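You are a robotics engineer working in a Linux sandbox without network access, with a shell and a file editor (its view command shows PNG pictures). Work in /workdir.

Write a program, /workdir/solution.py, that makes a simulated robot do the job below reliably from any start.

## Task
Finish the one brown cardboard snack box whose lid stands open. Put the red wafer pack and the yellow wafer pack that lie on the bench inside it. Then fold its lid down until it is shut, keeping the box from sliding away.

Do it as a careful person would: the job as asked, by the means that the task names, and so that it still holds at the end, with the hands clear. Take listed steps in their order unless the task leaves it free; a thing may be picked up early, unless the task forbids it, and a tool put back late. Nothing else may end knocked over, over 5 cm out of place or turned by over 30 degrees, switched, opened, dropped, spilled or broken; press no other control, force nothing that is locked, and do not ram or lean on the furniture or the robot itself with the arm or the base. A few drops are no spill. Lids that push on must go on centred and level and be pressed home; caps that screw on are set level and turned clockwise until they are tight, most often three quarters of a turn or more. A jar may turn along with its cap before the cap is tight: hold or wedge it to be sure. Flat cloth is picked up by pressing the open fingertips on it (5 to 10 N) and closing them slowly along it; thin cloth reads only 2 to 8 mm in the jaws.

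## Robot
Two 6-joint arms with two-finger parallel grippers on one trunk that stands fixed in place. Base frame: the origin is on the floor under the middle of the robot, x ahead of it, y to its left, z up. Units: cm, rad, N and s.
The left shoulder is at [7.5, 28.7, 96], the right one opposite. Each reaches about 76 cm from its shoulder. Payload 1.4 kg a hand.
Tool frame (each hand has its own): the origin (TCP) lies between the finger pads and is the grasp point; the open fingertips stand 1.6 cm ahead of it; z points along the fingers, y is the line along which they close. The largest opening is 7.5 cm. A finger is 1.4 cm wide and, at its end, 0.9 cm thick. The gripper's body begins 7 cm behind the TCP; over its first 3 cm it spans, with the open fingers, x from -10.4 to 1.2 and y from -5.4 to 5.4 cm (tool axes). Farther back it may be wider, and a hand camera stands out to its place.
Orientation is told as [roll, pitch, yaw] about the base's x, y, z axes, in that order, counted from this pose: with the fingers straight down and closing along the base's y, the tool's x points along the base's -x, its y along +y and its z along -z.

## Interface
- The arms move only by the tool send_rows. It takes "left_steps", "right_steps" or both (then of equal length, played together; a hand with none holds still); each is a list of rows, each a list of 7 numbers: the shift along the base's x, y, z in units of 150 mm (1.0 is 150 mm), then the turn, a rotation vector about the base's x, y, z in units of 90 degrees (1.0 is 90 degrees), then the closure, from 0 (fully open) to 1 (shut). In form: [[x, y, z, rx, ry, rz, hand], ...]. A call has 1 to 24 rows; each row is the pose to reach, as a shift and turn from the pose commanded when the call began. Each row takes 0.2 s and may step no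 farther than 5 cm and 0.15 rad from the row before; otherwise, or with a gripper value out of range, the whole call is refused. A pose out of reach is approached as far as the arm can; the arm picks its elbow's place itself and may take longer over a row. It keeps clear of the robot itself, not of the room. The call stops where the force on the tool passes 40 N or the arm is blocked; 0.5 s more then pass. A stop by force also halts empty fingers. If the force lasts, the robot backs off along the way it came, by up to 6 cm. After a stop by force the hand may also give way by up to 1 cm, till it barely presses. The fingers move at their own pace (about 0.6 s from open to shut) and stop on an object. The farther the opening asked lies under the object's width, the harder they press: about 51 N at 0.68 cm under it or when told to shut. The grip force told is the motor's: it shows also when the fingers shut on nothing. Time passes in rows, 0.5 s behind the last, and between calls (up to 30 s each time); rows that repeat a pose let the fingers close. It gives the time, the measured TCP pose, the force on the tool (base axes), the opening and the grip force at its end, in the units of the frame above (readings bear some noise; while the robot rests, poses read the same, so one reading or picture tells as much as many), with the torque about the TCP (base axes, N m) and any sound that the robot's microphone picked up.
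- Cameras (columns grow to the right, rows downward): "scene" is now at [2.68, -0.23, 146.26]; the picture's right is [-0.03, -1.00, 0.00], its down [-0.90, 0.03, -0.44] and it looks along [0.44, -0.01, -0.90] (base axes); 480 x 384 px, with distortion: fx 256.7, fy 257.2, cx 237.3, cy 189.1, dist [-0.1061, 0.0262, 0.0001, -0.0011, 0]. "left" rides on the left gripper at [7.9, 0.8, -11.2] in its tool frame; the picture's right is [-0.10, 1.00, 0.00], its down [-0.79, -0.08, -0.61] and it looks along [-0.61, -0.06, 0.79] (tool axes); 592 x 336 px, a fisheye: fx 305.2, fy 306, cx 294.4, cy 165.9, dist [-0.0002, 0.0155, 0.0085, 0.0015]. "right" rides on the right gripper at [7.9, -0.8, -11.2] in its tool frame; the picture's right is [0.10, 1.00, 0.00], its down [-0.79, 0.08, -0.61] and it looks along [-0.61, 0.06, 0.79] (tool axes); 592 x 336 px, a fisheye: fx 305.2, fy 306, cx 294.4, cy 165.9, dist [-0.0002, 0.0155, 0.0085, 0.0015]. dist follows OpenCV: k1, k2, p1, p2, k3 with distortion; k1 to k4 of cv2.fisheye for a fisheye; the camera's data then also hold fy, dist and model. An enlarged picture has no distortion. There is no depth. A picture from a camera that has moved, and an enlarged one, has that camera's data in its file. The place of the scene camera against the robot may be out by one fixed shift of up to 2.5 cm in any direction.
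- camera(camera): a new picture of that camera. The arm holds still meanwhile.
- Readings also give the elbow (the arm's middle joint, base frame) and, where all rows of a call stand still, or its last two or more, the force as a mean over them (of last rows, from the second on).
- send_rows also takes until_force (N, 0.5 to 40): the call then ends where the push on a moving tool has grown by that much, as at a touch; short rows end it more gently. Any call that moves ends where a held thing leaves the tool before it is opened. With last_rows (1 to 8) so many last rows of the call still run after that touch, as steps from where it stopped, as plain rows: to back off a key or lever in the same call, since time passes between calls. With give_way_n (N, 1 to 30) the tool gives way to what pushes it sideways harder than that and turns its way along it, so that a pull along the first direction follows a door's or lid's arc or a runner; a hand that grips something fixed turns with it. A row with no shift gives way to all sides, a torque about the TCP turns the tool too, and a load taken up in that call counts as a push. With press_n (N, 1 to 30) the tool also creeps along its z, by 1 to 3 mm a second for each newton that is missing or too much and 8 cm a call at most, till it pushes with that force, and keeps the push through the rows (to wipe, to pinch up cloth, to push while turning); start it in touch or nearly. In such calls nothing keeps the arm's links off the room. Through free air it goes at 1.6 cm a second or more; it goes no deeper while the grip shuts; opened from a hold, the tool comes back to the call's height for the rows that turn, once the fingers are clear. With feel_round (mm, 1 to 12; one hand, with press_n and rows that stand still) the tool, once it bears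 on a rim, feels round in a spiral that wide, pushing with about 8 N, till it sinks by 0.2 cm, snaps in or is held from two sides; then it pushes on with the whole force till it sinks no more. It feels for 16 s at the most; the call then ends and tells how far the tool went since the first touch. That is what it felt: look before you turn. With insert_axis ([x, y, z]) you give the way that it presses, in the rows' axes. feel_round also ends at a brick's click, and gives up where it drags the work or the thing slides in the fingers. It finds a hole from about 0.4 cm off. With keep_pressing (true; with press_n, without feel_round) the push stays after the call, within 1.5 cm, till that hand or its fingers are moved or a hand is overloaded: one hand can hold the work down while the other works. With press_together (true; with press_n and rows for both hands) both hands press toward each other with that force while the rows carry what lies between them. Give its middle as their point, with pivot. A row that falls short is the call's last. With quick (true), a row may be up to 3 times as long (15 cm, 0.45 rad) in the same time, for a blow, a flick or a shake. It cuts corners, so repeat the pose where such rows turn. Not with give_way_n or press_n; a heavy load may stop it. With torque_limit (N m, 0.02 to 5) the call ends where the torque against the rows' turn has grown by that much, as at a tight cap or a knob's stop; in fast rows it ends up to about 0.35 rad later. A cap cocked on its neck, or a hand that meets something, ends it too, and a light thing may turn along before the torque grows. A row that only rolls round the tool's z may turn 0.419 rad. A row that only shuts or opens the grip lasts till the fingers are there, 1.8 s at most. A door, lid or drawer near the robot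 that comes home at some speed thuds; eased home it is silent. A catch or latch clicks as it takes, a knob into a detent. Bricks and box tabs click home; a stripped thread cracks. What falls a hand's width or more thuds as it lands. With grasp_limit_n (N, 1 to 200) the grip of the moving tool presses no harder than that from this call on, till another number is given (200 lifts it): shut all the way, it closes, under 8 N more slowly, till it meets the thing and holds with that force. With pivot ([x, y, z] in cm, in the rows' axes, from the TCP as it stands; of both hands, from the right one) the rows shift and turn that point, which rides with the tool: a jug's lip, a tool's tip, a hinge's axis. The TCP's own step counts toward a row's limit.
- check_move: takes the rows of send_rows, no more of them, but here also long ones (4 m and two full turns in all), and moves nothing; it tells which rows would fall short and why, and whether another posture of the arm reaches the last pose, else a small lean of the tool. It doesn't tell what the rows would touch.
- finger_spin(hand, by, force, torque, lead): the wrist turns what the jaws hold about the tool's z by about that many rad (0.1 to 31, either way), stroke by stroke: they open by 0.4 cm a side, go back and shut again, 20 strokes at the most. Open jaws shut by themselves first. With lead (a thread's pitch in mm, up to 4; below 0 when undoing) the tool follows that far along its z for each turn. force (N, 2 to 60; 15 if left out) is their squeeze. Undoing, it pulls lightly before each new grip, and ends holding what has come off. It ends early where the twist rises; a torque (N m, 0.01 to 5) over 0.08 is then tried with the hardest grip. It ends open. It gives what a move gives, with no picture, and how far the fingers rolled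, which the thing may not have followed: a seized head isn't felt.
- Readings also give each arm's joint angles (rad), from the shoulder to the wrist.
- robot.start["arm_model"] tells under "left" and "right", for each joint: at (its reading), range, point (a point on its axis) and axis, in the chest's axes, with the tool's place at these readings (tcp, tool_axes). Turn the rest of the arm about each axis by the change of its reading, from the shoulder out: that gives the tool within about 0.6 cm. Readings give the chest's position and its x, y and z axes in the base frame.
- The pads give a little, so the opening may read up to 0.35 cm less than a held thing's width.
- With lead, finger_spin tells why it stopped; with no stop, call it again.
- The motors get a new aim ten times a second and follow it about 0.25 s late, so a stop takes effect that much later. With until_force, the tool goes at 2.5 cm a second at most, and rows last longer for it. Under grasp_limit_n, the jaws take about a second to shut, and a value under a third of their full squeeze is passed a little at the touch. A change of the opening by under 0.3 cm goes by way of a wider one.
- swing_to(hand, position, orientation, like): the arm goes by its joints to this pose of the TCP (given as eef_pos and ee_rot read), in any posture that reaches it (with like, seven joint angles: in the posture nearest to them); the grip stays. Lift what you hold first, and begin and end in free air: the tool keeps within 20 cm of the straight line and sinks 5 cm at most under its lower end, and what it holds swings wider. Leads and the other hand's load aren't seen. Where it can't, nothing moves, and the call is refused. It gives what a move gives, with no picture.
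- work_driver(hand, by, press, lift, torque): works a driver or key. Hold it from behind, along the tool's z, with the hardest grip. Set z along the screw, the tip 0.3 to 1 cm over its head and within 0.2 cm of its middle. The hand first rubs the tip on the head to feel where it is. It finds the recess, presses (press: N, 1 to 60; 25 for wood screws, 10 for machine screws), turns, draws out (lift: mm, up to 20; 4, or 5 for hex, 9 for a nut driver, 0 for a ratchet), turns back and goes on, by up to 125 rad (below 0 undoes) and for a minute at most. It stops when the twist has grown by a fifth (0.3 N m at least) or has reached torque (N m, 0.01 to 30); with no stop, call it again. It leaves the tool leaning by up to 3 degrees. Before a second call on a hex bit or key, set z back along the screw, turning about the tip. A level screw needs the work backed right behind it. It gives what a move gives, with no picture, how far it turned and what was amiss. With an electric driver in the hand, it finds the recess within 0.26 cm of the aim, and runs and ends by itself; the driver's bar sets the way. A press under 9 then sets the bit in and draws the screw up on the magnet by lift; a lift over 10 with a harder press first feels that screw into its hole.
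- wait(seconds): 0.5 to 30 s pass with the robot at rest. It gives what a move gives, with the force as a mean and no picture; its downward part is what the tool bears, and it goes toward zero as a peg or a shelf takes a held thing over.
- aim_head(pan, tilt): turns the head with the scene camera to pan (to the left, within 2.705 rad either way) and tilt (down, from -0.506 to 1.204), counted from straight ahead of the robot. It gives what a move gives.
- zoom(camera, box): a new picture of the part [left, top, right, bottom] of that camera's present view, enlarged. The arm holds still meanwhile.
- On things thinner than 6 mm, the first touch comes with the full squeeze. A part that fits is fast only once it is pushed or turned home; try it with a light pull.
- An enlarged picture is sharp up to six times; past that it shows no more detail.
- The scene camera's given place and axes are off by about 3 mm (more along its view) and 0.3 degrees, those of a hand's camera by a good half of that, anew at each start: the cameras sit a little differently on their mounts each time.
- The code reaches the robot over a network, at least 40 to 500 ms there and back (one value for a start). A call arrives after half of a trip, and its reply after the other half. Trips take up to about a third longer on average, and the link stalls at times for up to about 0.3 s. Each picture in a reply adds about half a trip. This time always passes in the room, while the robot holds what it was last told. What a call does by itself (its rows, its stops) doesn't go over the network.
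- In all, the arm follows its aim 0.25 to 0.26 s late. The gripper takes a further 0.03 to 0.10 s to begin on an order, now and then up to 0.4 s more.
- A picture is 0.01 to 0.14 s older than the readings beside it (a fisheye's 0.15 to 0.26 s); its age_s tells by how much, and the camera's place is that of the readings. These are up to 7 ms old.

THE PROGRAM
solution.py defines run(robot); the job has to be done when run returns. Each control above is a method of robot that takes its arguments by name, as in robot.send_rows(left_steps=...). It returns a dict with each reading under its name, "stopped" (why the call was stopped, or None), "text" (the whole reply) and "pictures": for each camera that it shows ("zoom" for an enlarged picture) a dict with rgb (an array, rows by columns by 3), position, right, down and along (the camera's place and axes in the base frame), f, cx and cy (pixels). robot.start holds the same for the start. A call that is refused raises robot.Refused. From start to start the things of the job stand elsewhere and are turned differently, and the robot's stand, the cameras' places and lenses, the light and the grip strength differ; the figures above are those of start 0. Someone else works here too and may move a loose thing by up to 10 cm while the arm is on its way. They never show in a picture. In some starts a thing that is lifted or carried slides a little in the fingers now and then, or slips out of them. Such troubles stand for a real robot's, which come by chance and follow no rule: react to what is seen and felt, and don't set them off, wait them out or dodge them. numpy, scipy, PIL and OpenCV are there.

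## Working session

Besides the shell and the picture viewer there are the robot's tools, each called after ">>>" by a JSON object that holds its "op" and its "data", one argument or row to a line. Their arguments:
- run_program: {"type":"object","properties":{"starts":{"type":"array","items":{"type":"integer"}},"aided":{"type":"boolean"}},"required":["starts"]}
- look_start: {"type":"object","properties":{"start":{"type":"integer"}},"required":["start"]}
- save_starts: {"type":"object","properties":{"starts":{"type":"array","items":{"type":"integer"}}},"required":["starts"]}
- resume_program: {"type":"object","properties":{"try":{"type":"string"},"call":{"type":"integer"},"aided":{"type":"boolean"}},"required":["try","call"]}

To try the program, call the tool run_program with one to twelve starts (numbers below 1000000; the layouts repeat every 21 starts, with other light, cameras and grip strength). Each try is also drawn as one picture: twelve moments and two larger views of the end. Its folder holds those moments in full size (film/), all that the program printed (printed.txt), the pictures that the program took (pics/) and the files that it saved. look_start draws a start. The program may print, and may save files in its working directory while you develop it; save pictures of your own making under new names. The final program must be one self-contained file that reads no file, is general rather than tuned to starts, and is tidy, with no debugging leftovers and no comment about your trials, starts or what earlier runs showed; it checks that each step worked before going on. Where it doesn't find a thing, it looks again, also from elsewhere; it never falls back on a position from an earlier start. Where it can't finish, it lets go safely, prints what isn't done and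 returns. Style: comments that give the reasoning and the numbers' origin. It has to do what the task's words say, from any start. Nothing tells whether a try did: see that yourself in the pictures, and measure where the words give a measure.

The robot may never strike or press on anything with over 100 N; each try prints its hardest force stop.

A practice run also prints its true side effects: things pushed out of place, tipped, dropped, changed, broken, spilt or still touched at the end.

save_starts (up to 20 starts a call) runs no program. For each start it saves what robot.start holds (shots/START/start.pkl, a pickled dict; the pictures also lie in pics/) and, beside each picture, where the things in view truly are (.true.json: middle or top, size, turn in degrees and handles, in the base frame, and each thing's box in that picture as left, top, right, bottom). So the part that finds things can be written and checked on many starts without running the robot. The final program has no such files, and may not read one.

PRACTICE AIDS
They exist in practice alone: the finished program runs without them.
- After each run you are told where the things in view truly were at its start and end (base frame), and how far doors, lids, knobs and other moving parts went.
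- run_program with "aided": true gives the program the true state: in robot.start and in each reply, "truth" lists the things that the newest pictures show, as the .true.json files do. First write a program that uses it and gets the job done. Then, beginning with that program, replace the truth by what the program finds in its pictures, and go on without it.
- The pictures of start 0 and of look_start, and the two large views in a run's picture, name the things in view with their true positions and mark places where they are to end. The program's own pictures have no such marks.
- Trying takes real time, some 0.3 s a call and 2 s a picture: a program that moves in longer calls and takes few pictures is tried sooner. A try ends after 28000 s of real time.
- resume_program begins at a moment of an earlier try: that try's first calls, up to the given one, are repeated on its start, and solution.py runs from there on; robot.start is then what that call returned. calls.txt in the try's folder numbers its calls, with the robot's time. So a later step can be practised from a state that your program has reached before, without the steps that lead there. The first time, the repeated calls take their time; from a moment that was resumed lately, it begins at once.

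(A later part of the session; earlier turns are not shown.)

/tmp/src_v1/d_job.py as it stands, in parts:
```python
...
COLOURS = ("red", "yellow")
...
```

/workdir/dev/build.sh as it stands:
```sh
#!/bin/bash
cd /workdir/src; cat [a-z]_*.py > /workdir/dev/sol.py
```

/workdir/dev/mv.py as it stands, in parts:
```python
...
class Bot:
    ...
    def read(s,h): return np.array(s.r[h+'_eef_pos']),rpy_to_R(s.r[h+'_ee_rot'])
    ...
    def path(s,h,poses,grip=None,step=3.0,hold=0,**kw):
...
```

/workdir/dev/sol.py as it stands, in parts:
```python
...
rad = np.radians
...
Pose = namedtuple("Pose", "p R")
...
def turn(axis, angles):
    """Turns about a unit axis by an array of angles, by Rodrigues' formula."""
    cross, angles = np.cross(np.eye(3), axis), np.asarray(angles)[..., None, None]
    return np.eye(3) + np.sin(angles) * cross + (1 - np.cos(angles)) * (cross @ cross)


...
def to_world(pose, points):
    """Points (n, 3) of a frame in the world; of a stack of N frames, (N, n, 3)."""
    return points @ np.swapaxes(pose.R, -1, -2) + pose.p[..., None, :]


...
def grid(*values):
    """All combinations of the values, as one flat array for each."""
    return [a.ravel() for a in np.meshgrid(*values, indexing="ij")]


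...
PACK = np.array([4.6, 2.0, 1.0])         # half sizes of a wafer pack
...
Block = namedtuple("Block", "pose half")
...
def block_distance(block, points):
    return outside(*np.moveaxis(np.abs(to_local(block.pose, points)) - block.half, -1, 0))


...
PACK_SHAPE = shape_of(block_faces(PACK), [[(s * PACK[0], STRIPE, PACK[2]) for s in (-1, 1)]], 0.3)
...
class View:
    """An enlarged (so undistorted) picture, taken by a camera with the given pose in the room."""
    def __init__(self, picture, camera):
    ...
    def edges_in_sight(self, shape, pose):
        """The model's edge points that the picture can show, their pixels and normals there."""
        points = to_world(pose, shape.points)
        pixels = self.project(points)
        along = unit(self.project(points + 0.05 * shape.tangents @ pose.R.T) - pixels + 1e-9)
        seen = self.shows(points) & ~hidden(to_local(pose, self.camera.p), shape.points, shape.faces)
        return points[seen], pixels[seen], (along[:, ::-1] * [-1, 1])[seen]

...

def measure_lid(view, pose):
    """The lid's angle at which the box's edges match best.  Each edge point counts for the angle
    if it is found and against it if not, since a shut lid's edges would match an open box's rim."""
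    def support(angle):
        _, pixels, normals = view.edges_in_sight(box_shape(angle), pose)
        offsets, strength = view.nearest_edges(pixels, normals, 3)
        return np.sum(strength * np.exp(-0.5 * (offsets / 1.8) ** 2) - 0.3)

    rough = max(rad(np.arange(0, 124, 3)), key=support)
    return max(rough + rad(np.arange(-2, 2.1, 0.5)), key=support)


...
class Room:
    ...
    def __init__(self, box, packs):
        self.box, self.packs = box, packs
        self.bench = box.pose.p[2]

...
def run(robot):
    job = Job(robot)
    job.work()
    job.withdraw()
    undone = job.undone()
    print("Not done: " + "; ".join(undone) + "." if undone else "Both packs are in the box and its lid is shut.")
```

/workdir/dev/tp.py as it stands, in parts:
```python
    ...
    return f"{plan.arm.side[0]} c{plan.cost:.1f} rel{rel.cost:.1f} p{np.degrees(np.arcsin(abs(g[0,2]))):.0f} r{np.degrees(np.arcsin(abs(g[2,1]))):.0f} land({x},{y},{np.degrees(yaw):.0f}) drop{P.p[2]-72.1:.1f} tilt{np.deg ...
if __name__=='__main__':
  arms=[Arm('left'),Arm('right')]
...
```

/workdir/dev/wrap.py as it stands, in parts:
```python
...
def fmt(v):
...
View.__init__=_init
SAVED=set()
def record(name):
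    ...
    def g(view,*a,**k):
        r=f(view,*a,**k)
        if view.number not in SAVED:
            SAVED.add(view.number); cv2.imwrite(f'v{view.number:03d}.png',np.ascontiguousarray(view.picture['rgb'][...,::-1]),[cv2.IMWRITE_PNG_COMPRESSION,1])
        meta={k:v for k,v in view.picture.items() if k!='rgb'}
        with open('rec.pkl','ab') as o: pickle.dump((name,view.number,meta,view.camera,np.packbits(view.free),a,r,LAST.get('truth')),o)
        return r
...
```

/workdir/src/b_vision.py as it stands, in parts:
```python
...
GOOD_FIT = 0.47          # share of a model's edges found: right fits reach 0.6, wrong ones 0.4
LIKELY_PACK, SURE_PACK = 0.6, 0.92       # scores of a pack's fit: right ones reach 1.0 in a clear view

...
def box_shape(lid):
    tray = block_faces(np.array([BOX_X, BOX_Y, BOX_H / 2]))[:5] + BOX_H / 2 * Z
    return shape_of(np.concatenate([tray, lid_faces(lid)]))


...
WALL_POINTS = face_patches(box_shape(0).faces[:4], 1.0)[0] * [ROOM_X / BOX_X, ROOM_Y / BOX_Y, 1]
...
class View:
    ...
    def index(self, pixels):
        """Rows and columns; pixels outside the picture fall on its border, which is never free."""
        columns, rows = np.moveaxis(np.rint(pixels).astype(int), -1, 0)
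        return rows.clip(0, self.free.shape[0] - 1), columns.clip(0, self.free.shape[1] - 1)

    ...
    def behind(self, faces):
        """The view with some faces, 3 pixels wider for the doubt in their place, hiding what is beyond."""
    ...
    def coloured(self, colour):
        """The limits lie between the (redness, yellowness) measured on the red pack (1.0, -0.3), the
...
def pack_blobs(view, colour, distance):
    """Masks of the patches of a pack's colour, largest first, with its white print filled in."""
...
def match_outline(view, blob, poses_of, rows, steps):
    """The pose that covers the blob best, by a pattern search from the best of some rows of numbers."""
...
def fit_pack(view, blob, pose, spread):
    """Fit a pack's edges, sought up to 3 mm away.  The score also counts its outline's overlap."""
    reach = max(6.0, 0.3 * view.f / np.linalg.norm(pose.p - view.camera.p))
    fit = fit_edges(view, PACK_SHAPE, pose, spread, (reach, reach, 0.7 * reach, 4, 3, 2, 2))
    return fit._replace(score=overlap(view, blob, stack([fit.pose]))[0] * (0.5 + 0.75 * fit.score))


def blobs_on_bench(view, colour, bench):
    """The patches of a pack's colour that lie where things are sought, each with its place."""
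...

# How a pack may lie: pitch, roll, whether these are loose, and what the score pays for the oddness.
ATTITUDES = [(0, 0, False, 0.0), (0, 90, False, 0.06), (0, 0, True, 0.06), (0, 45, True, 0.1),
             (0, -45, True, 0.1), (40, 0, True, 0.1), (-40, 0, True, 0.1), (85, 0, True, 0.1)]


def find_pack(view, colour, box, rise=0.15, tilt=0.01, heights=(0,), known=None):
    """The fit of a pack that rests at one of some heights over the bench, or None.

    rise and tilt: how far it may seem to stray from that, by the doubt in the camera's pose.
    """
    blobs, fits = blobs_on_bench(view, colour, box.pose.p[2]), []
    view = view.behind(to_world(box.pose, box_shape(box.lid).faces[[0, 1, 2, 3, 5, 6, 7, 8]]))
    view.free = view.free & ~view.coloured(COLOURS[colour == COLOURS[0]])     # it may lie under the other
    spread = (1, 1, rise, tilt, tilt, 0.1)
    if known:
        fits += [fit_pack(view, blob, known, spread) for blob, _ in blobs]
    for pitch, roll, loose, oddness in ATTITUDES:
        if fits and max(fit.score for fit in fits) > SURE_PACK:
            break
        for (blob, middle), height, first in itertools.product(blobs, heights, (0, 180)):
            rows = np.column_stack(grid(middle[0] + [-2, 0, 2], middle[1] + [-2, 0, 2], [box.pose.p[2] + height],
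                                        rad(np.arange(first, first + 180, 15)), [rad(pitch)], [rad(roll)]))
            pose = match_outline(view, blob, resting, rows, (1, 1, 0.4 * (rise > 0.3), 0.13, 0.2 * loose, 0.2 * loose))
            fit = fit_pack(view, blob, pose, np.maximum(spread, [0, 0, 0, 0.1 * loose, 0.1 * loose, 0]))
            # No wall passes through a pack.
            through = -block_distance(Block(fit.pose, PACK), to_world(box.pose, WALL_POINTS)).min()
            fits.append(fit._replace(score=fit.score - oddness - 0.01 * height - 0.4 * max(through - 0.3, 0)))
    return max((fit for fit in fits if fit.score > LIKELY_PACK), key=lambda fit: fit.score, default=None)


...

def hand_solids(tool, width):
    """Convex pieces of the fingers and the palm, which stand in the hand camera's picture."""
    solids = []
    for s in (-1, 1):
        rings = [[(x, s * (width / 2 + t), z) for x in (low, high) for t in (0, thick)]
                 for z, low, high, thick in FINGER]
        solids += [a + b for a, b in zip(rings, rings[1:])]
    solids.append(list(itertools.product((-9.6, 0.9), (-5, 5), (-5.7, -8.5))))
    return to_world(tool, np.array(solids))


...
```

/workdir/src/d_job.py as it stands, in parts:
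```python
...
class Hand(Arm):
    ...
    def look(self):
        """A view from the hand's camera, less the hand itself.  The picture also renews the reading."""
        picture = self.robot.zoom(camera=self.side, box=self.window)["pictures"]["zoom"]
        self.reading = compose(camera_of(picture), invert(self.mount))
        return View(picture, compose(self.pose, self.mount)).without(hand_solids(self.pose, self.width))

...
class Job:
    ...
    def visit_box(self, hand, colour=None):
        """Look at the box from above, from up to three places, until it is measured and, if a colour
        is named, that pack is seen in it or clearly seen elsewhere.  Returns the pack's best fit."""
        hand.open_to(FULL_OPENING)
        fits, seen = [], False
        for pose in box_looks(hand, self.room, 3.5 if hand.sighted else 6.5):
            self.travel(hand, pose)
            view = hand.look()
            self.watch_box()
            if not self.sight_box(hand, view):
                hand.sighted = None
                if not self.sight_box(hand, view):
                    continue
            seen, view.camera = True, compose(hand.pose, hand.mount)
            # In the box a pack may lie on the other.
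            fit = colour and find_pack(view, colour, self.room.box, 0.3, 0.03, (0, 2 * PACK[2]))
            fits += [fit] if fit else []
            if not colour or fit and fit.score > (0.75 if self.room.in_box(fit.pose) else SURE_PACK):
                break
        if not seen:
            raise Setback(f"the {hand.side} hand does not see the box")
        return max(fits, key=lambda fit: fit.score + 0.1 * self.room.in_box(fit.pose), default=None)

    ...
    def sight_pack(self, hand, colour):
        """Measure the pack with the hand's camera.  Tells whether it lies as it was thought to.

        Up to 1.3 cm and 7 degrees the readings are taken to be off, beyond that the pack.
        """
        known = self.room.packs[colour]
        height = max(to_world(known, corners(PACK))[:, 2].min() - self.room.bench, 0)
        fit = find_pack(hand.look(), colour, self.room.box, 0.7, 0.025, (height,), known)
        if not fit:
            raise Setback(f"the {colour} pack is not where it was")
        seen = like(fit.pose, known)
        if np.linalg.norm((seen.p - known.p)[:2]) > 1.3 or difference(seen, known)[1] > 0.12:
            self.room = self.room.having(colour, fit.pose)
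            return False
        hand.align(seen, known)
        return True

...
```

```bash
cd /workdir/runs/012_start3; grep -v "^ *T " log.txt | cut -c1-190 | sed -n '38,200p'
```

```text
     > let_go right Rel(3.5 P([61.1 -2.6 76.1] z[ 0.27  0.57 -0.78] y-84) [2.2 0.  1.6])
       - settle right P([61.1 -2.6 84. ] z[ 0.27  0.57 -0.78] y-84) -> None err [-0.07 -0.1   0.02] 0.3 lead [ 0.22  0.07 -0.38] w3.89 [0.0s]
       - settle right P([61.1 -2.6 76.1] z[ 0.27  0.57 -0.78] y-84) 1.00 -> None err [0.14 0.07 0.04] 0.3 lead [-0.04  0.02 -0.7 ] w3.89 [0.0s]
       - work_jaws right 4.90 -> None 4.9 [0.0s]
     > look_for right red
       > visit_box right red
         - travel right P([54.8 -5.5 89.7] z[ 0.36  0.18 -0.91] y-111) -> None err [ 0.01 -0.28 -1.14] 0.9 lead [0. 0. 0.] w7.52 [0.1s]
         - fit_nearby v040 -> Fit(0.66 n301 P([59.7 -4.2 72.1] z[-0.    0.01  1.  ] y-2))  [0.7s]
         - align right P([59.7 -4.2 72.1] z[-0.    0.01  1.  ] y-2) P([59.6 -3.6 71.8] z[0. 0. 1.] y-2) -> None shift [1.26 0.63 1.02] twist [ 1.17 -4.32  0.67] [0.0s]
         - find_pack v040 red -> Fit(1.01 n147 P([62.1 -3.1 72.6] z[-0.04  0.    1.  ] y90))  [0.5s]
       < visit_box  -> Fit(1.01 n147 P([62.1 -3.1 72.6] z[-0.04  0.    1.  ] y90))  [1.8s]
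     < look_for  -> True  [1.8s]
   < put_in_box  -> True  [2.9s]
 > survey 
   - fit_nearby v042 -> Fit(0.78 n205 P([59.6 -3.6 71.9] z[ 0. -0.  1.] y-2))  [0.5s]
   - measure_box Box(P([59.6 -3.6 71.8] z[0. 0. 1.] y-2) lid 117.5) -> Box(P([59.6 -3.6 71.8] z[0. 0. 1.] y-2) lid 117.5)  [1.4s]
   - travel right P([ 24.3 -45.4 101. ] z[ 0.08  0.02 -1.  ] y-179) 4.00 -> None err [ 0.27 -0.07 -0.03] 0.5 lead [0. 0. 0.] w7.52 [0.1s]
   - fit_nearby v044 -> Fit(0.76 n391 P([59.6 -3.7 71.9] z[ 0. -0.  1.] y-2))  [0.6s]
   - measure_box Box(P([59.6 -3.6 71.8] z[0. 0. 1.] y-2) lid 117.5) -> Box(P([59.6 -3.7 71.8] z[0. 0. 1.] y-2) lid 117.5)  [1.6s]
   > find_packs 
     - find_pack v046 yellow -> Fit(0.98 n177 P([51.2 17.2 72.8] z[ 0.   -0.01  1.  ] y-93))  [0.2s]
 > stow yellow
   - costs_of_sides yellow -> [0. 0. 0. 0.]  [0.0s]
   - direct_plan yellow [0. 0. 0. 0.] -> Plan(6.2 left P([51.1 16.1 73.8] z[-0.04 -0.59 -0.81] y87) None)  [3.8s]
   - relay_plan yellow [0. 0. 0. 0.] 6.16 -> None  [0.4s]
   > fetch left yellow P([51.1 16.1 73.8] z[-0.04 -0.59 -0.81] y87)
     > visit_box left
       - travel left P([51.9 -3.3 93.8] z[ 0.4  -0.05 -0.91] y-106) -> None err [-0.05  0.08  0.5 ] 0.7 lead [0. 0. 0.] w7.48 [0.1s]
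       - fit_nearby v049 -> Fit(0.72 n392 P([59.1 -5.2 72.2] z[-0.05  0.05  1.  ] y-2))  [0.8s]
       - align left P([59.1 -5.2 72.2] z[-0.05  0.05  1.  ] y-2) P([59.6 -3.7 71.8] z[0. 0. 1.] y-2) -> None shift [ 1.54  0.49 -0.  ] twist [ 2.65  2.6  -0.16] [0.0s]
     - travel left P([51.4 20.2 79.4] z[-0.04 -0.59 -0.81] y87) -> None err [ 0.24 -0.    0.46] 0.7 lead [0. 0. 0.] w6.19 [0.1s]
     - find_pack v054 yellow -> Fit(0.82 n141 P([51.2 16.6 72.1] z[-0.03 -0.03  1.  ] y-94))  [2.5s]
     - align left P([51.2 16.6 72.1] z[-0.03 -0.03  1.  ] y-94) P([51.2 17.2 72.8] z[ 0.   -0.01  1.  ] y-93) -> None shift [1.78 1.18 0.64] twist [ 1.4   4.12 -0.16] [0.0s]
     - settle left P([51.3 17.9 76.2] z[-0.04 -0.59 -0.81] y87) -> None err [ 0.12 -0.01  0.12] 0.6 lead [-0.31  0.05 -0.53] w6.19 [0.0s]
     - find_pack v057 yellow -> Fit(1.06 n141 P([51.2 17.4 72.9] z[ 0.01 -0.02  1.  ] y-94))  [0.1s]
     - align left P([51.2 17.4 72.9] z[ 0.01 -0.02  1.  ] y-94) P([51.2 17.2 72.8] z[ 0.   -0.01  1.  ] y-93) -> None shift [1.71 0.99 0.57] twist [0.93 3.61 0.14] [0.0s]
     - settle left P([51.1 16.1 73.8] z[-0.04 -0.59 -0.81] y87) -> None err [ 0.02 -0.07 -0.05] 0.3 lead [-0.02 -0.13 -0.45] w6.19 [0.0s]
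     - find_pack v060 yellow -> Fit(1.04 n138 P([51.2 17.1 72.9] z[ 0.   -0.01  1.  ] y-94))  [0.1s]
     - align left P([51.2 17.1 72.9] z[ 0.   -0.01  1.  ] y-94) P([51.2 17.2 72.8] z[ 0.   -0.01  1.  ] y-93) -> None shift [1.72 1.09 0.48] twist [0.98 3.42 0.3 ] [0.0s]
     - settle left P([51.1 16.1 73.8] z[-0.04 -0.59 -0.81] y87) -> None err [ 0.02 -0.03 -0.09] 0.3 lead [-0.02 -0.13 -0.45] w6.19 [0.0s]
     - work_jaws left -> None 3.93 [0.0s]
     - find_held v064 yellow P([ 1.5 -0.   0. ] z[-0.6  0.  -0.8] y180) -> Fit(1.07 n100 P([ 1.6 -0.   0.1] z[-0.59 -0.   -0.81] y-180))  [0.1s]
     - sight_load left v064 -> None P([ 1.6 -0.   0.1] z[-0.59  0.   -0.81] y180) w3.93 [0.1s]
   < fetch  -> True  [4.7s]
   > put_in_box left [0. 0. 0. 0.]
     - travel left P([60.4 -3.7 83. ] z[ 0.72 -0.03 -0.69] y178) -> None err [-0.46  0.24 -1.63] 1.9 lead [0. 0. 0.] w3.93 [1.6s]
     - find_held v067 yellow P([ 1.6 -0.   0.1] z[-0.59  0.   -0.81] y180) -> Fit(0.74 n137 P([2.6 0.  1.6] z[-0.73  0.   -0.68] y180))  [0.4s]
     - sight_load left v067 -> None P([2.6 0.  1.6] z[-0.73  0.   -0.68] y180) w3.93 [0.5s]
     - fit_nearby v067 -> Fit(0.65 n168 P([59.7 -4.1 72.4] z[-0. -0.  1.] y-2))  [0.7s]
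     - align left P([59.7 -4.1 72.4] z[-0. -0.  1.] y-2) P([59.6 -3.7 71.8] z[0. 0. 1.] y-2) -> None shift [ 1.48  0.92 -0.55] twist [ 2.43  2.77 -0.08] [0.0s]
     - travel left P([60.1 -3.9 84.1] z[ 0.68 -0.27 -0.68] y158) -> None err [-0.41  0.06 -1.28] 1.2 lead [0. 0. 0.] w3.93 [0.1s]
     - find_held v070 yellow P([2.6 0.  1.6] z[-0.73  0.   -0.68] y180) -> Fit(0.96 n107 P([ 1.9 -0.   0.6] z[-0.49 -0.   -0.87] y-179))  [0.5s]
     - sight_load left v070 -> None P([ 1.9 -0.   0.6] z[-0.49  0.   -0.87] y180) w3.93 [0.5s]
     - fit_nearby v070 -> Fit(0.61 n118 P([59.7 -3.4 72. ] z[-0. -0.  1.] y-1))  [0.7s]
     - align left P([59.7 -3.4 72. ] z[-0. -0.  1.] y-1) P([59.6 -3.7 71.8] z[0. 0. 1.] y-2) -> None shift [ 1.34  0.67 -0.73] twist [ 2.19  2.95 -0.71] [0.0s]
     - travel left P([60.4 -4.  83.6] z[ 0.59 -0.24 -0.78] y158) -> None err [-0.1  -0.13  0.53] 0.6 lead [0. 0. 0.] w3.93 [0.1s]
     - find_held v073 yellow P([ 1.9 -0.   0.6] z[-0.49  0.   -0.87] y180) -> Fit(0.98 n107 P([ 1.9 -0.   0.7] z[-0.48  0.   -0.87] y-179))  [0.1s]
     - sight_load left v073 -> None P([ 1.9 -0.   0.7] z[-0.48  0.   -0.87] y180) w3.93 [0.1s]
     - fit_nearby v073 -> Fit(0.71 n185 P([59.7 -3.8 71.4] z[-0.  0.  1.] y-2))  [0.7s]
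     - align left P([59.7 -3.8 71.4] z[-0.  0.  1.] y-2) P([59.6 -3.7 71.8] z[0. 0. 1.] y-2) -> None shift [ 1.28  0.8  -0.32] twist [ 2.38  3.19 -0.65] [0.0s]
     release Rel(5.8 P([60.4 -4.  77.1] z[ 0.59 -0.24 -0.78] y158) [ 0.   0.  -0.3]) pack at P([59.4 -3.6 75.4] z[-0.16  0.07  0.98] y-22) bench 71.85
     > let_go left Rel(5.8 P([60.4 -4.  77.1] z[ 0.59 -0.24 -0.78] y158) [ 0.   0.  -0.3])
       - settle left P([60.4 -4.  83.6] z[ 0.59 -0.24 -0.78] y158) -> None err [-0.11 -0.04  0.02] 0.2 lead [ 0.14  0.03 -0.33] w3.93 [0.0s]
       - settle left P([60.4 -4.  77.1] z[ 0.59 -0.24 -0.78] y158) 1.00 -> None err [-0.03  0.09 -0.24] 0.2 lead [ 0.08  0.24 -0.53] w3.93 [0.0s]
       - work_jaws left 4.90 -> None 4.9 [0.0s]
     > look_for left yellow
       > visit_box left yellow
         - travel left P([52.9 -4.4 90.4] z[ 0.34 -0.22 -0.91] y67) -> None err [ 0.03  0.08 -0.92] 0.8 lead [0. 0. 0.] w7.49 [0.7s]
         - fit_nearby v084 -> Fit(0.63 n294 P([58.9 -4.6 71.5] z[0.01 0.01 1.  ] y-3))  [0.6s]
         - align left P([58.9 -4.6 71.5] z[0.01 0.01 1.  ] y-3) P([59.6 -3.7 71.8] z[0. 0. 1.] y-2) -> None shift [1.83 1.44 0.01] twist [ 3.21  2.79 -0.17] [0.0s]
         - find_pack v084 yellow -> Fit(1.04 n131 P([57.6 -4.3 74.3] z[-0.28 -0.01  0.96] y-3))  [3.5s]
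       < visit_box  -> Fit(1.04 n131 P([57.6 -4.3 74.3] z[-0.28 -0.01  0.96] y-3))  [5.1s]
     < look_for  -> True  [5.1s]
   < put_in_box  -> True  [11.3s]
 > survey 
   - fit_nearby v086 -> Fit(0.84 n68 P([59.6 -3.7 71.8] z[ 0. -0.  1.] y-2))  [0.3s]
   - measure_box Box(P([59.6 -3.7 71.8] z[0. 0. 1.] y-2) lid 117.5) -> None  [0.4s]
   - search_box v087 2.05 71.85 -> None  [0.1s]
   - search_box v087 2.05 71.85 -> None  [0.0s]
   - search_box v087 1.57 71.85 -> None  [0.0s]
   - travel left P([ 24.8  47.4 100. ] z[-0.05  0.06 -1.  ] y180) 4.00 -> None err [ 0.21  0.08 -0.12] 0.6 lead [0. 0. 0.] w7.49 [0.2s]
   - fit_nearby v090 -> Fit(0.74 n393 P([59.6 -3.7 71.9] z[0. 0. 1.] y-2))  [0.6s]
   - measure_box Box(P([59.6 -3.7 71.8] z[0. 0. 1.] y-2) lid 117.5) -> Box(P([59.6 -3.7 71.8] z[0. 0. 1.] y-2) lid 117.5)  [1.8s]
   > find_packs 
 > fold_lid 
   - closing_plan  -> Closing(1.1 left [ 0.44 -0.47 -0.77] (0, 9.4) leave 8 P([ 58.8 -11.1  74.9] z[ 0.31  0.7  -0.64] y163))  [9.6s]
   > approach right P([ 58.2 -14.5  78.2] z[ 0.31  0.7  -0.64] y163)
     - travel right P([ 58.2 -14.5  78.2] z[ 0.31  0.7  -0.64] y163) -> None err [ 0.06 -0.08  0.24] 0.4 lead [0. 0. 0.] w0.02 [0.1s]
     - fit_nearby v093 -> Fit(0.53 n264 P([59.4 -3.2 72.3] z[0.01 0.   1.  ] y-2))  [0.7s]
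     - align right P([59.4 -3.2 72.3] z[0.01 0.   1.  ] y-2) P([59.6 -3.7 71.8] z[0. 0. 1.] y-2) -> None shift [1.31 0.18 0.53] twist [ 1.17 -5.13  0.47] [0.0s]
     - settle right P([ 58.2 -14.5  78.2] z[ 0.31  0.7  -0.64] y163) -> None err [ 0.   -0.07  0.08] 0.2 lead [-0.    0.18 -0.01] w0.02 [0.0s]
   - settle right P([ 58.8 -11.9  74.9] z[ 0.31  0.7  -0.64] y163) -> None err [0.02 0.07 0.14] 0.5 lead [ 0.03  0.25 -0.36] w0.02 [0.0s]
   - fit_nearby v099 -> Fit(0.66 n224 P([59.8 -3.4 71.5] z[ 0.   -0.02  1.  ] y-2))  [0.7s]
   - align right P([59.8 -3.4 71.5] z[ 0.   -0.02  1.  ] y-2) P([59.6 -3.7 71.8] z[0. 0. 1.] y-2) -> None shift [1.08 0.01 1.07] twist [-0.25 -5.16  0.23] [0.0s]
   - settle right P([ 58.8 -11.1  74.9] z[ 0.31  0.7  -0.64] y163) 0.40 -> None err [ 0.19 -0.05 -0.02] 0.5 lead [-0.29  0.4  -0.48] w0.02 [0.0s]
   > approach left P([57.2 12.4 90.4] z[ 0.44 -0.47 -0.77] y177)
     - travel left P([57.2 12.4 90.4] z[ 0.44 -0.47 -0.77] y177) -> None err [-0.17 -0.01  0.37] 0.3 lead [0. 0. 0.] w1.24 [0.1s]
     - fit_nearby v104 -> Fit(0.59 n261 P([60.3 -1.9 71.2] z[-0.   -0.03  1.  ] y-2))  [0.6s]
     - align left P([60.3 -1.9 71.2] z[-0.   -0.03  1.  ] y-2) P([59.6 -3.7 71.8] z[0. 0. 1.] y-2) -> None shift [1.3  0.19 0.21] twist [ 1.59  3.03 -0.69] [0.0s]
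     - settle left P([57.2 12.4 90.4] z[ 0.44 -0.47 -0.77] y177) -> None err [-0.02  0.17 -0.01] 0.2 lead [ 0.18  0.3  -0.37] w0.0 [0.0s]
   - settle left P([59.4 10.  86.6] z[ 0.44 -0.47 -0.77] y177) -> None err [ 0.02 -0.   -0.25] 0.3 lead [-0.12 -0.09 -0.41] w0.0 [0.0s]
   - travel right P([ 24.1 -46.  101.1] z[ 0.09 -0.   -1.  ] y-180) 4.00 -> None err [ 0.55  0.09 -0.07] 0.5 lead [0. 0. 0.] w0.02 [0.1s]
      !! None ["left joints allow a turn about the tool's z of: [2.443, -1.571]", 'heard: thud'] [-1.4, 2.0, 3.7]
 > survey 
   - fit_nearby v118 -> Fit(0.70 n82 P([59.7 -3.8 71.8] z[0.01 0.   1.  ] y-2))  [0.4s]
   - measure_box Box(P([59.6 -3.7 71.8] z[0. 0. 1.] y-2) lid 0.0) -> None  [0.5s]
   - search_box v119 0.00 71.85 -> None  [0.1s]
   - search_box v119 2.05 71.85 -> None  [0.1s]
   - search_box v119 1.57 71.85 -> None  [0.1s]
   - travel left P([ 24.3  46.2 100.2] z[-0.05  0.03 -1.  ] y179) 4.00 -> None err [ 0.09 -0.02 -0.13] 0.4 lead [0. 0. 0.] w0.0 [0.1s]
   - fit_nearby v121 -> Fit(0.65 n170 P([59.7 -3.7 71.9] z[0. 0. 1.] y-2))  [0.5s]
   - measure_box Box(P([59.6 -3.7 71.8] z[0. 0. 1.] y-2) lid 0.0) -> Box(P([59.8 -3.8 71.8] z[0. 0. 1.] y-2) lid -0.5)  [1.6s]
   > find_packs 
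 cpu 57 robot time 228.6
```

View /workdir/runs/012_start3/film.png

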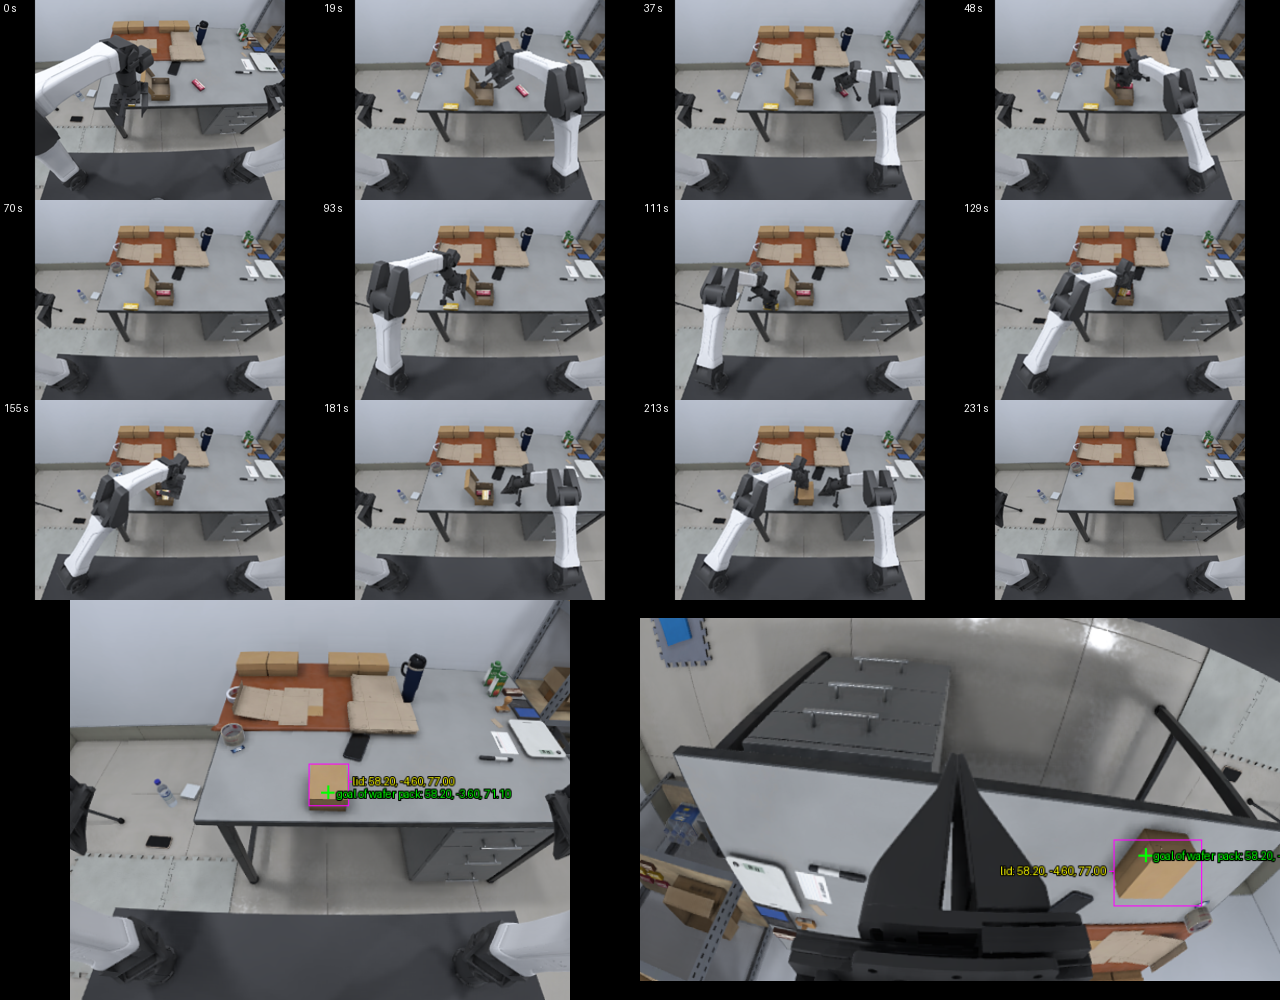

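```bash
cd /workdir/dev; cat > rp.py <<'E'
"""replay recorded vision calls: rp.py run [view numbers] -> /tmp/m.png"""
import sys,pickle,glob,time
import numpy as np, cv2, sol
from sol import *
from wrap import fmt
def records(run):
    d=glob.glob(f'/workdir/runs/{run}*')[0] if not run.startswith('/') else run
    with open(d+'/rec.pkl','rb') as f:
        while True:
            try: yield (d,)+pickle.load(f)
            except EOFError: return
def view_of(d,n,meta,cam,free):
    rgb=cv2.imread(f'{d}/v{n:03d}.png')[...,::-1].copy()
    v=sol.View.__new__(sol.View); sol.View.__init__(v,dict(meta,rgb=rgb),cam)
    v.free=np.unpackbits(free)[:v.free.size].reshape(v.free.shape).astype(bool); v.number=n
    return v,rgb
def draw(img,v,shape,pose,col):
    _,px,_=v.edges_in_sight(shape,pose)
    for p in px: cv2.circle(img,tuple(np.rint(p*8).astype(int)),8,col,-1,cv2.LINE_AA,3)
def sheet(ims,cols=3,path='/tmp/m.png',size=480):
    ims=[cv2.resize(i,None,fx=size/i.shape[1],fy=size/i.shape[1],interpolation=cv2.INTER_AREA) for i in ims]
    H=max(i.shape[0] for i in ims); cols=min(cols,len(ims)); o=np.zeros((H*((len(ims)+cols-1)//cols),size*cols,3),np.uint8)
    for k,i in enumerate(ims): o[k//cols*H:k//cols*H+i.shape[0],k%cols*size:(k%cols+1)*size]=i
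    cv2.imwrite(path,o[...,::-1])
def replay(run,nums,only=None):
    ims=[]
    for d,name,n,meta,cam,free,a,r,T in records(run):
        if n not in nums or name=='measure_lid' or (only and name!=only): continue
        v,rgb=view_of(d,n,meta,cam,free); t=time.time()
        new=getattr(sol,name)(v,*a); print(run,n,name,'old',fmt(r),'new',fmt(new),f'{time.time()-t:.1f}s')
        img=(255*(rgb/255)**0.7).astype(np.uint8); img[~v.free]//=2
        shape=a[0] if name=='fit_nearby' else PACK_SHAPE
        if r: draw(img,v,shape,r.pose,(255,0,255))
        if new: draw(img,v,shape,new.pose,(0,255,0))
        cv2.putText(img,f'{run} {n} {name}',(5,18),0,0.6,(255,255,255),1); ims.append(img)
    return ims
if __name__=='__main__':
    ims=[]
    for arg in sys.argv[1:]:
        run,nums,*only=arg.split(':'); ims+=replay(run,[int(x) for x in nums.split(',')],*only)
    sheet(ims)
E
python3 rp.py 012:54,67,70; grep -A8 "put_in_box left" ../runs/012_start3/log.txt | cut -c1-170;  grep "T " ../runs/012_start3/log.txt | awk '{print $NF}' | uniq | tr '\n' ' '
```

```text
 - find_pack v054 yellow -> Fit(0.82 n141 P([51.2 16.6 72.1] z[-0.03 -0.03  1.  ] y-94))  [3.6s]
012 54 find_pack old Fit(0.82 n141 P([51.2 16.6 72.1] z[-0.03 -0.03  1.  ] y-94)) new Fit(0.82 n141 P([51.2 16.6 72.1] z[-0.03 -0.03  1.  ] y-94)) 3.8s
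 - find_held v067 yellow P([ 1.6 -0.   0.1] z[-0.59  0.   -0.81] y180) -> Fit(0.74 n137 P([2.6 0.  1.6] z[-0.73  0.   -0.68] y180))  [0.5s]
012 67 find_held old Fit(0.74 n137 P([2.6 0.  1.6] z[-0.73  0.   -0.68] y180)) new Fit(0.74 n137 P([2.6 0.  1.6] z[-0.73  0.   -0.68] y180)) 0.5s
 - fit_nearby v067 -> Fit(0.65 n168 P([59.7 -4.1 72.4] z[-0. -0.  1.] y-2))  [0.8s]
012 67 fit_nearby old Fit(0.65 n168 P([59.7 -4.1 72.4] z[-0. -0.  1.] y-2)) new Fit(0.65 n168 P([59.7 -4.1 72.4] z[-0. -0.  1.] y-2)) 0.8s
 - find_held v070 yellow P([2.6 0.  1.6] z[-0.73  0.   -0.68] y180) -> Fit(0.96 n107 P([ 1.9 -0.   0.6] z[-0.49 -0.   -0.87] y-179))  [0.5s]
012 70 find_held old Fit(0.96 n107 P([ 1.9 -0.   0.6] z[-0.49 -0.   -0.87] y-179)) new Fit(0.96 n107 P([ 1.9 -0.   0.6] z[-0.49 -0.   -0.87] y-179)) 0.6s
 - fit_nearby v070 -> Fit(0.61 n118 P([59.7 -3.4 72. ] z[-0. -0.  1.] y-1))  [0.7s]
012 70 fit_nearby old Fit(0.61 n118 P([59.7 -3.4 72. ] z[-0. -0.  1.] y-1)) new Fit(0.61 n118 P([59.7 -3.4 72. ] z[-0. -0.  1.] y-1)) 0.7s
   > put_in_box left [0. 0. 0. 0.]
     - travel left P([60.4 -3.7 83. ] z[ 0.72 -0.03 -0.69] y178) -> None err [-0.46  0.24 -1.63] 1.9 lead [0. 0. 0.] w3.93 [1.6s]
        T pack [60.3, -3.3, 72.1] 91.0 0 box [58.1, -3.6, 71.1] -1.0 pack [57.3, -2.8, 78.5] -2.0 17 lid 117.6 
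     - find_held v067 yellow P([ 1.6 -0.   0.1] z[-0.59  0.   -0.81] y180) -> Fit(0.74 n137 P([2.6 0.  1.6] z[-0.73  0.   -0.68] y180))  [0.4s]
     - sight_load left v067 -> None P([2.6 0.  1.6] z[-0.73  0.   -0.68] y180) w3.93 [0.5s]
     - fit_nearby v067 -> Fit(0.65 n168 P([59.7 -4.1 72.4] z[-0. -0.  1.] y-2))  [0.7s]
     - align left P([59.7 -4.1 72.4] z[-0. -0.  1.] y-2) P([59.6 -3.7 71.8] z[0. 0. 1.] y-2) -> None shift [ 1.48  0.92 -0.55] twist [ 2.43  2.77 -0.08] [0.0s]
     - travel left P([60.1 -3.9 84.1] z[ 0.68 -0.27 -0.68] y158) -> None err [-0.41  0.06 -1.28] 1.2 lead [0. 0. 0.] w3.93 [0.1s]
        T pack [60.3, -3.3, 72.1] 91.0 0 box [58.1, -3.6, 71.1] -1.0 pack [57.1, -3.6, 80.2] -22.0 18 lid 117.6 
117.4 117.6 117.7 118.0 118.9 0.8 
```

View /tmp/m.png

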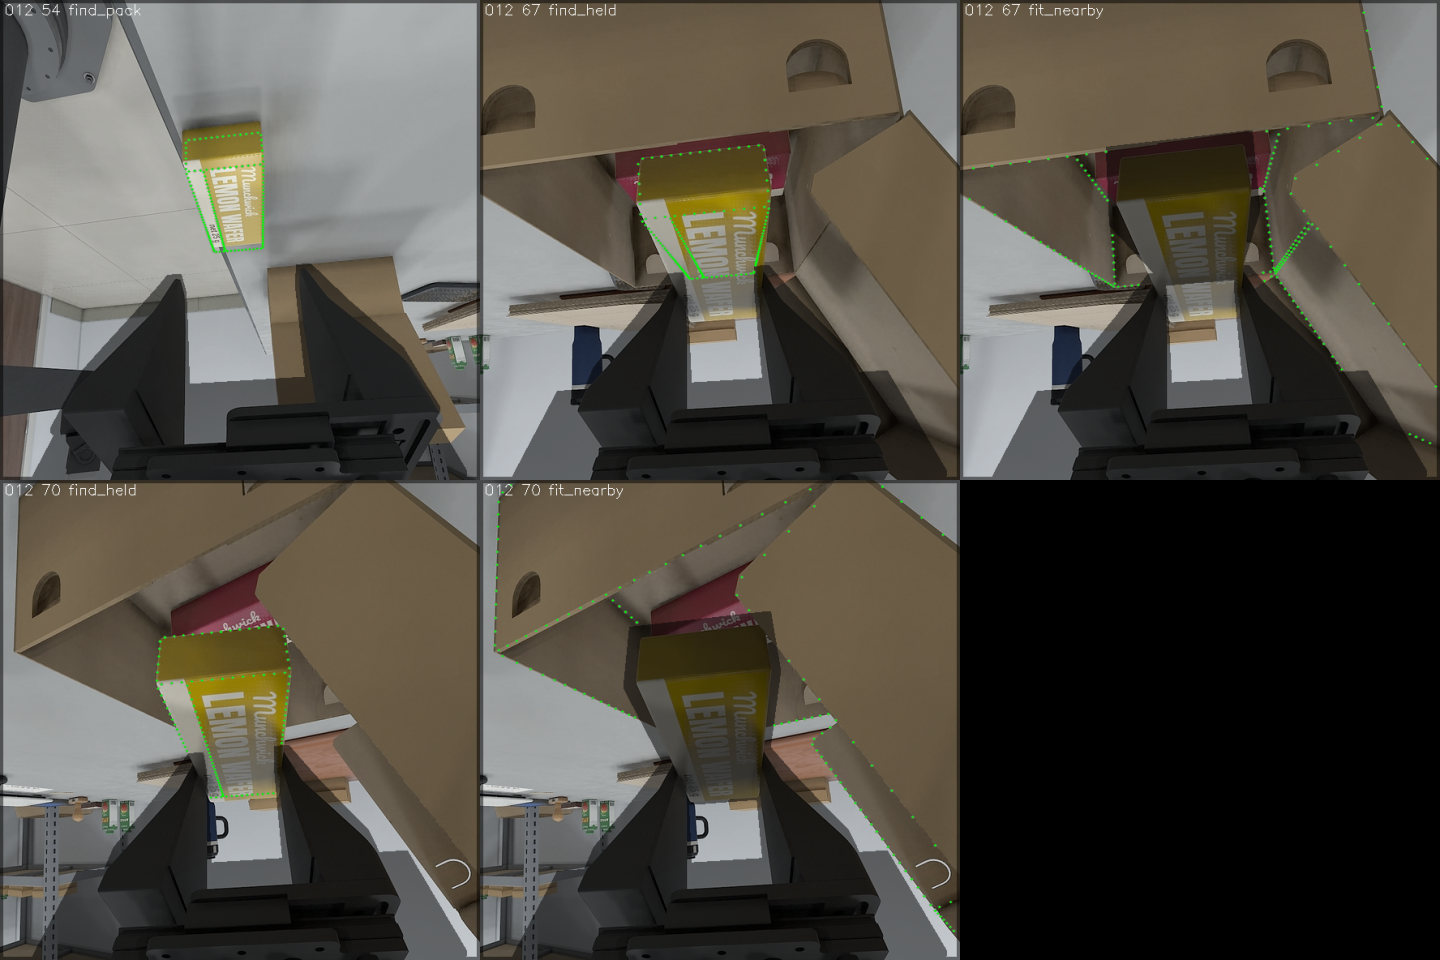

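```bash
cd /workdir && python3 - <<'E'
p='src/b_vision.py'; s=open(p).read()
a=s.index('def find_pack('); b=s.index('def hand_solids(')
s=s[:a]+'''def likeliest(fits):
    """The best of some fits, taken only up to the first that is sure; None if even that is poor."""
    best = None
    for fit in fits:
        if fit.score > (best.score if best else LIKELY_PACK):
            best = fit
            if fit.score > SURE_PACK:
                break
    return best


def find_pack(view, colour, box, heights=(0,), rise=0.15, tilt=0.01, known=None):
    """The fit of a pack that rests at one of some heights over the bench, or None.

    rise and tilt: how far it may seem to stray from that, by the doubt in the camera's pose.
    """
    blobs = blobs_on_bench(view, colour, box.pose.p[2])
    view = view.behind(to_world(box.pose, box_shape(box.lid).faces[[0, 1, 2, 3, 5, 6, 7, 8]]))
    view.free = view.free & ~view.coloured(COLOURS[colour == COLOURS[0]])     # it may lie under the other

    def fits():
        for blob, _ in blobs if known else ():
            yield fit_pack(view, blob, known, (1, 1, rise, tilt, tilt, 0.1))
        for (pitch, roll, loose, oddness), (blob, middle), height, first in itertools.product(
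                ATTITUDES, blobs, heights, (0, 180)):
            rows = np.column_stack(grid(middle[0] + [-2, 0, 2], middle[1] + [-2, 0, 2], [box.pose.p[2] + height],
                                        rad(np.arange(first, first + 180, 15)), [rad(pitch)], [rad(roll)]))
            pose = match_outline(view, blob, resting, rows, (1, 1, 0, 0.13, 2 * loose, 2 * loose))
            fit = fit_pack(view, blob, pose, (1, 1, rise, tilt + loose, tilt + loose, 0.1))
            # No wall passes through a pack.
            through = -block_distance(Block(fit.pose, PACK), to_world(box.pose, WALL_POINTS)).min()
            yield fit._replace(score=fit.score - oddness - 0.4 * max(through - 0.3, 0))

    return likeliest(fits())


def find_held(view, colour, expected):
    """The fit of the pack between the jaws, or None; view and poses are in the tool's frame.

    There a pack can only slide and swing along the jaws' faces.  Its outline tells little of the
    swing, so that is tried in small steps.
    """
    def poses_of(rows):
        return Pose(expected.p + rows[:, :3], turn(Y, rows[:, 3]) @ expected.R)

    def fits(blob):
        spread = (0.5, 0.1, 0.5, 0.01, 0.1, 0.01)
        yield fit_pack(view, blob, expected, spread)
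        for swing in sorted(range(-70, 71, 5), key=abs):
            rows = np.column_stack(grid(np.arange(-4, 4.1), [0], np.arange(-2, 3.1), [rad(swing)]))
            yield fit_pack(view, blob, match_outline(view, blob, poses_of, rows, (0.5, 0, 0.5, 0)), spread)

    blobs = pack_blobs(view, colour, 12.0)
    return likeliest(fits(blobs[0])) if blobs else None


'''+s[b:]
s=s.replace('''# How a pack may lie: pitch, roll, whether these are loose, and what the score pays for the oddness.
ATTITUDES = [(0, 0, False, 0.0), (0, 90, False, 0.06), (0, 0, True, 0.06), (0, 45, True, 0.1),
             (0, -45, True, 0.1), (40, 0, True, 0.1), (-40, 0, True, 0.1), (85, 0, True, 0.1)]
''','''# How a pack may lie: its pitch and roll in degrees, the doubt in them in rad, and what the score
# pays for the oddness.  Flat and on edge come first, then leaning on something, then on end.
ATTITUDES = [(0, 0, 0, 0), (0, 90, 0, 0.05), (0, 0, 0.1, 0.05), (0, 45, 0.1, 0.08), (0, -45, 0.1, 0.08),
             (40, 0, 0.1, 0.08), (-40, 0, 0.1, 0.08), (85, 0, 0.1, 0.08)]
''')
s=s.replace("LIKELY_PACK, SURE_PACK = 0.6, 0.92 ","LIKELY_PACK, SURE_PACK = 0.6, 0.95 ")
open(p,'w').write(s)
p='src/d_job.py'; s=open(p).read()
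s=s.replace("find_pack(view, colour, self.room.box, 0.3, 0.03, (0, 2 * PACK[2]))","find_pack(view, colour, self.room.box, (0, 2 * PACK[2]), 0.4, 0.03)")
s=s.replace("find_pack(hand.look(), colour, self.room.box, 0.7, 0.025, (height,), known)","find_pack(hand.look(), colour, self.room.box, height + np.array([0, -0.8, 0.8]), 0.7, 0.025, known)")
open(p,'w').write(s)
E
bash dev/build.sh; cd dev; cat > /tmp/t.py <<'E'
import sys; sys.path.insert(0,'/workdir/dev')
import rp; from rp import *
import wrap; wrap.log=lambda *a:None
for d,name,n,meta,cam,free,a,r,T in records('012'):
    if name in('find_pack','find_held'):
        v,rgb=view_of(d,n,meta,cam,free); t=time.time()
        if name=='find_pack' and len(a)>2:
            a=(a[0],a[1],np.array([0,-.8,.8]),.7,.025,a[5]) if len(a)>5 else (a[0],a[1],(0,2),.4,.03)
        print(n,name,fmt(r),fmt(getattr(sol,name)(v,*a)),f'{time.time()-t:.1f}')
E
sed -i 's/^from wrap import fmt/import wrap; from wrap import fmt; wrap.log=lambda *a:None; wrap.RECORD=False/' rp.py
sed -i 's/^        if view.number not in SAVED:/        if not RECORD: return r\n&/; s/^SAVED=set()/SAVED=set(); RECORD=True/' wrap.py
python3 /tmp/t.py; rm -f v*.png rec.pkl; grep -n -B1 -A1 "lid 11[78].[7-9]\|lid 118.0" ../runs/012_start3/log.txt | cut -c1-150 | head -30
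```

```text
8 find_pack Fit(0.98 n177 P([51.2 17.2 72.8] z[ 0.   -0.01  1.  ] y-93)) Fit(0.96 n177 P([51.2 17.2 72.8] z[ 0.   -0.01  1.  ] y87)) 0.2
9 find_pack Fit(0.99 n177 P([ 63.8 -30.   72.8] z[-0.  0.  1.] y31)) Fit(0.99 n177 P([ 63.8 -30.   72.8] z[-0.  0.  1.] y31)) 0.2
15 find_pack Fit(1.00 n141 P([ 64.2 -29.4  72.6] z[0.01 0.   1.  ] y31)) Fit(1.00 n141 P([ 64.2 -29.4  72.6] z[0.01 0.   1.  ] y31)) 0.1
18 find_pack Fit(1.05 n141 P([ 63.9 -29.7  72.8] z[-0.01 -0.03  1.  ] y31)) Fit(1.05 n141 P([ 63.9 -29.7  72.8] z[-0.01 -0.03  1.  ] y31)) 0.1
23 find_pack Fit(1.02 n141 P([ 63.9 -30.   72.8] z[-0.01 -0.01  1.  ] y31)) Fit(1.02 n141 P([ 63.9 -30.   72.8] z[-0.01 -0.01  1.  ] y31)) 0.1
28 find_held Fit(1.04 n111 P([ 2.1 -0.1  0.6] z[-0.43  0.   -0.9 ] y-180)) Fit(1.02 n113 P([ 2.2 -0.1  0.7] z[-0.46  0.   -0.89] y-180)) 0.2
30 find_held Fit(1.07 n114 P([ 2.2 -0.1  0.8] z[-0.36  0.   -0.93] y-180)) Fit(1.07 n114 P([ 2.2 -0.1  0.8] z[-0.36  0.   -0.93] y-180)) 0.1
40 find_pack Fit(1.01 n147 P([62.1 -3.1 72.6] z[-0.04  0.    1.  ] y90)) Fit(1.01 n149 P([62.1 -3.1 72.6] z[-0.04  0.    1.  ] y90)) 0.2
46 find_pack Fit(0.98 n177 P([51.2 17.2 72.8] z[ 0.   -0.01  1.  ] y-93)) Fit(0.96 n177 P([51.2 17.2 72.8] z[ 0.   -0.01  1.  ] y86)) 0.2
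54 find_pack Fit(0.82 n141 P([51.2 16.6 72.1] z[-0.03 -0.03  1.  ] y-94)) Fit(1.03 n141 P([51.2 17.2 72.1] z[-0.01 -0.01  1.  ] y-93)) 0.9
57 find_pack Fit(1.06 n141 P([51.2 17.4 72.9] z[ 0.01 -0.02  1.  ] y-94)) Fit(1.06 n141 P([51.2 17.4 72.9] z[ 0.01 -0.02  1.  ] y-94)) 0.1
60 find_pack Fit(1.04 n138 P([51.2 17.1 72.9] z[ 0.   -0.01  1.  ] y-94)) Fit(1.04 n138 P([51.2 17.1 72.9] z[ 0.   -0.01  1.  ] y-94)) 0.1
64 find_held Fit(1.07 n100 P([ 1.6 -0.   0.1] z[-0.59 -0.   -0.81] y-180)) Fit(1.07 n100 P([ 1.6 -0.   0.1] z[-0.59 -0.   -0.81] y-180)) 0.1
67 find_held Fit(0.74 n137 P([2.6 0.  1.6] z[-0.73  0.   -0.68] y180)) Fit(0.97 n107 P([ 2.  -0.   0.6] z[-0.5   0.   -0.87] y-179)) 0.2
70 find_held Fit(0.96 n107 P([ 1.9 -0.   0.6] z[-0.49 -0.   -0.87] y-179)) Fit(0.98 n107 P([ 1.9 -0.   0.6] z[-0.49  0.   -0.87] y-179)) 0.4
73 find_held Fit(0.98 n107 P([ 1.9 -0.   0.7] z[-0.48  0.   -0.87] y-179)) Fit(0.98 n107 P([ 1.9 -0.   0.7] z[-0.48  0.   -0.87] y-179)) 0.1
84 find_pack Fit(1.04 n131 P([57.6 -4.3 74.3] z[-0.28 -0.01  0.96] y-3)) Fit(1.06 n130 P([57.5 -4.2 74.6] z[-0.28  0.03  0.96] y-2)) 1.2
111-       - settle left P([60.4 -4.  77.1] z[ 0.59 -0.24 -0.78] y158) 1.00 -> None err [-0.03  0.09 -0.24] 0.2 lead [ 0.08  0.24 -0.53] w3.93 [0.0s]
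112:          T pack [60.3, -3.3, 72.1] 91.0 0 box [58.1, -3.6, 71.1] -1.0 pack [56.9, -3.7, 73.6] -15.0 19 lid 117.7 
113-       - work_jaws left 4.90 -> None 4.9 [0.0s]
--
116-         - travel left P([52.9 -4.4 90.4] z[ 0.34 -0.22 -0.91] y67) -> None err [ 0.03  0.08 -0.92] 0.8 lead [0. 0. 0.] w7.49 [0.7s]
117:            T pack [60.3, -3.3, 72.1] 91.0 0 box [58.1, -3.6, 71.1] -1.0 pack [56.1, -4.3, 73.4] -2.0 17 lid 118.0 
118-         - fit_nearby v084 -> Fit(0.63 n294 P([58.9 -4.6 71.5] z[0.01 0.01 1.  ] y-3))  [0.6s]
--
146-     - travel left P([57.2 12.4 90.4] z[ 0.44 -0.47 -0.77] y177) -> None err [-0.17 -0.01  0.37] 0.3 lead [0. 0. 0.] w1.24 [0.1s]
147:        T pack [60.4, -3.2, 72.1] 91.0 0 box [58.1, -3.5, 71.1] -1.0 pack [56.1, -4.3, 73.4] -1.0 17 lid 118.9 
148-     - fit_nearby v104 -> Fit(0.59 n261 P([60.3 -1.9 71.2] z[-0.   -0.03  1.  ] y-2))  [0.6s]
```

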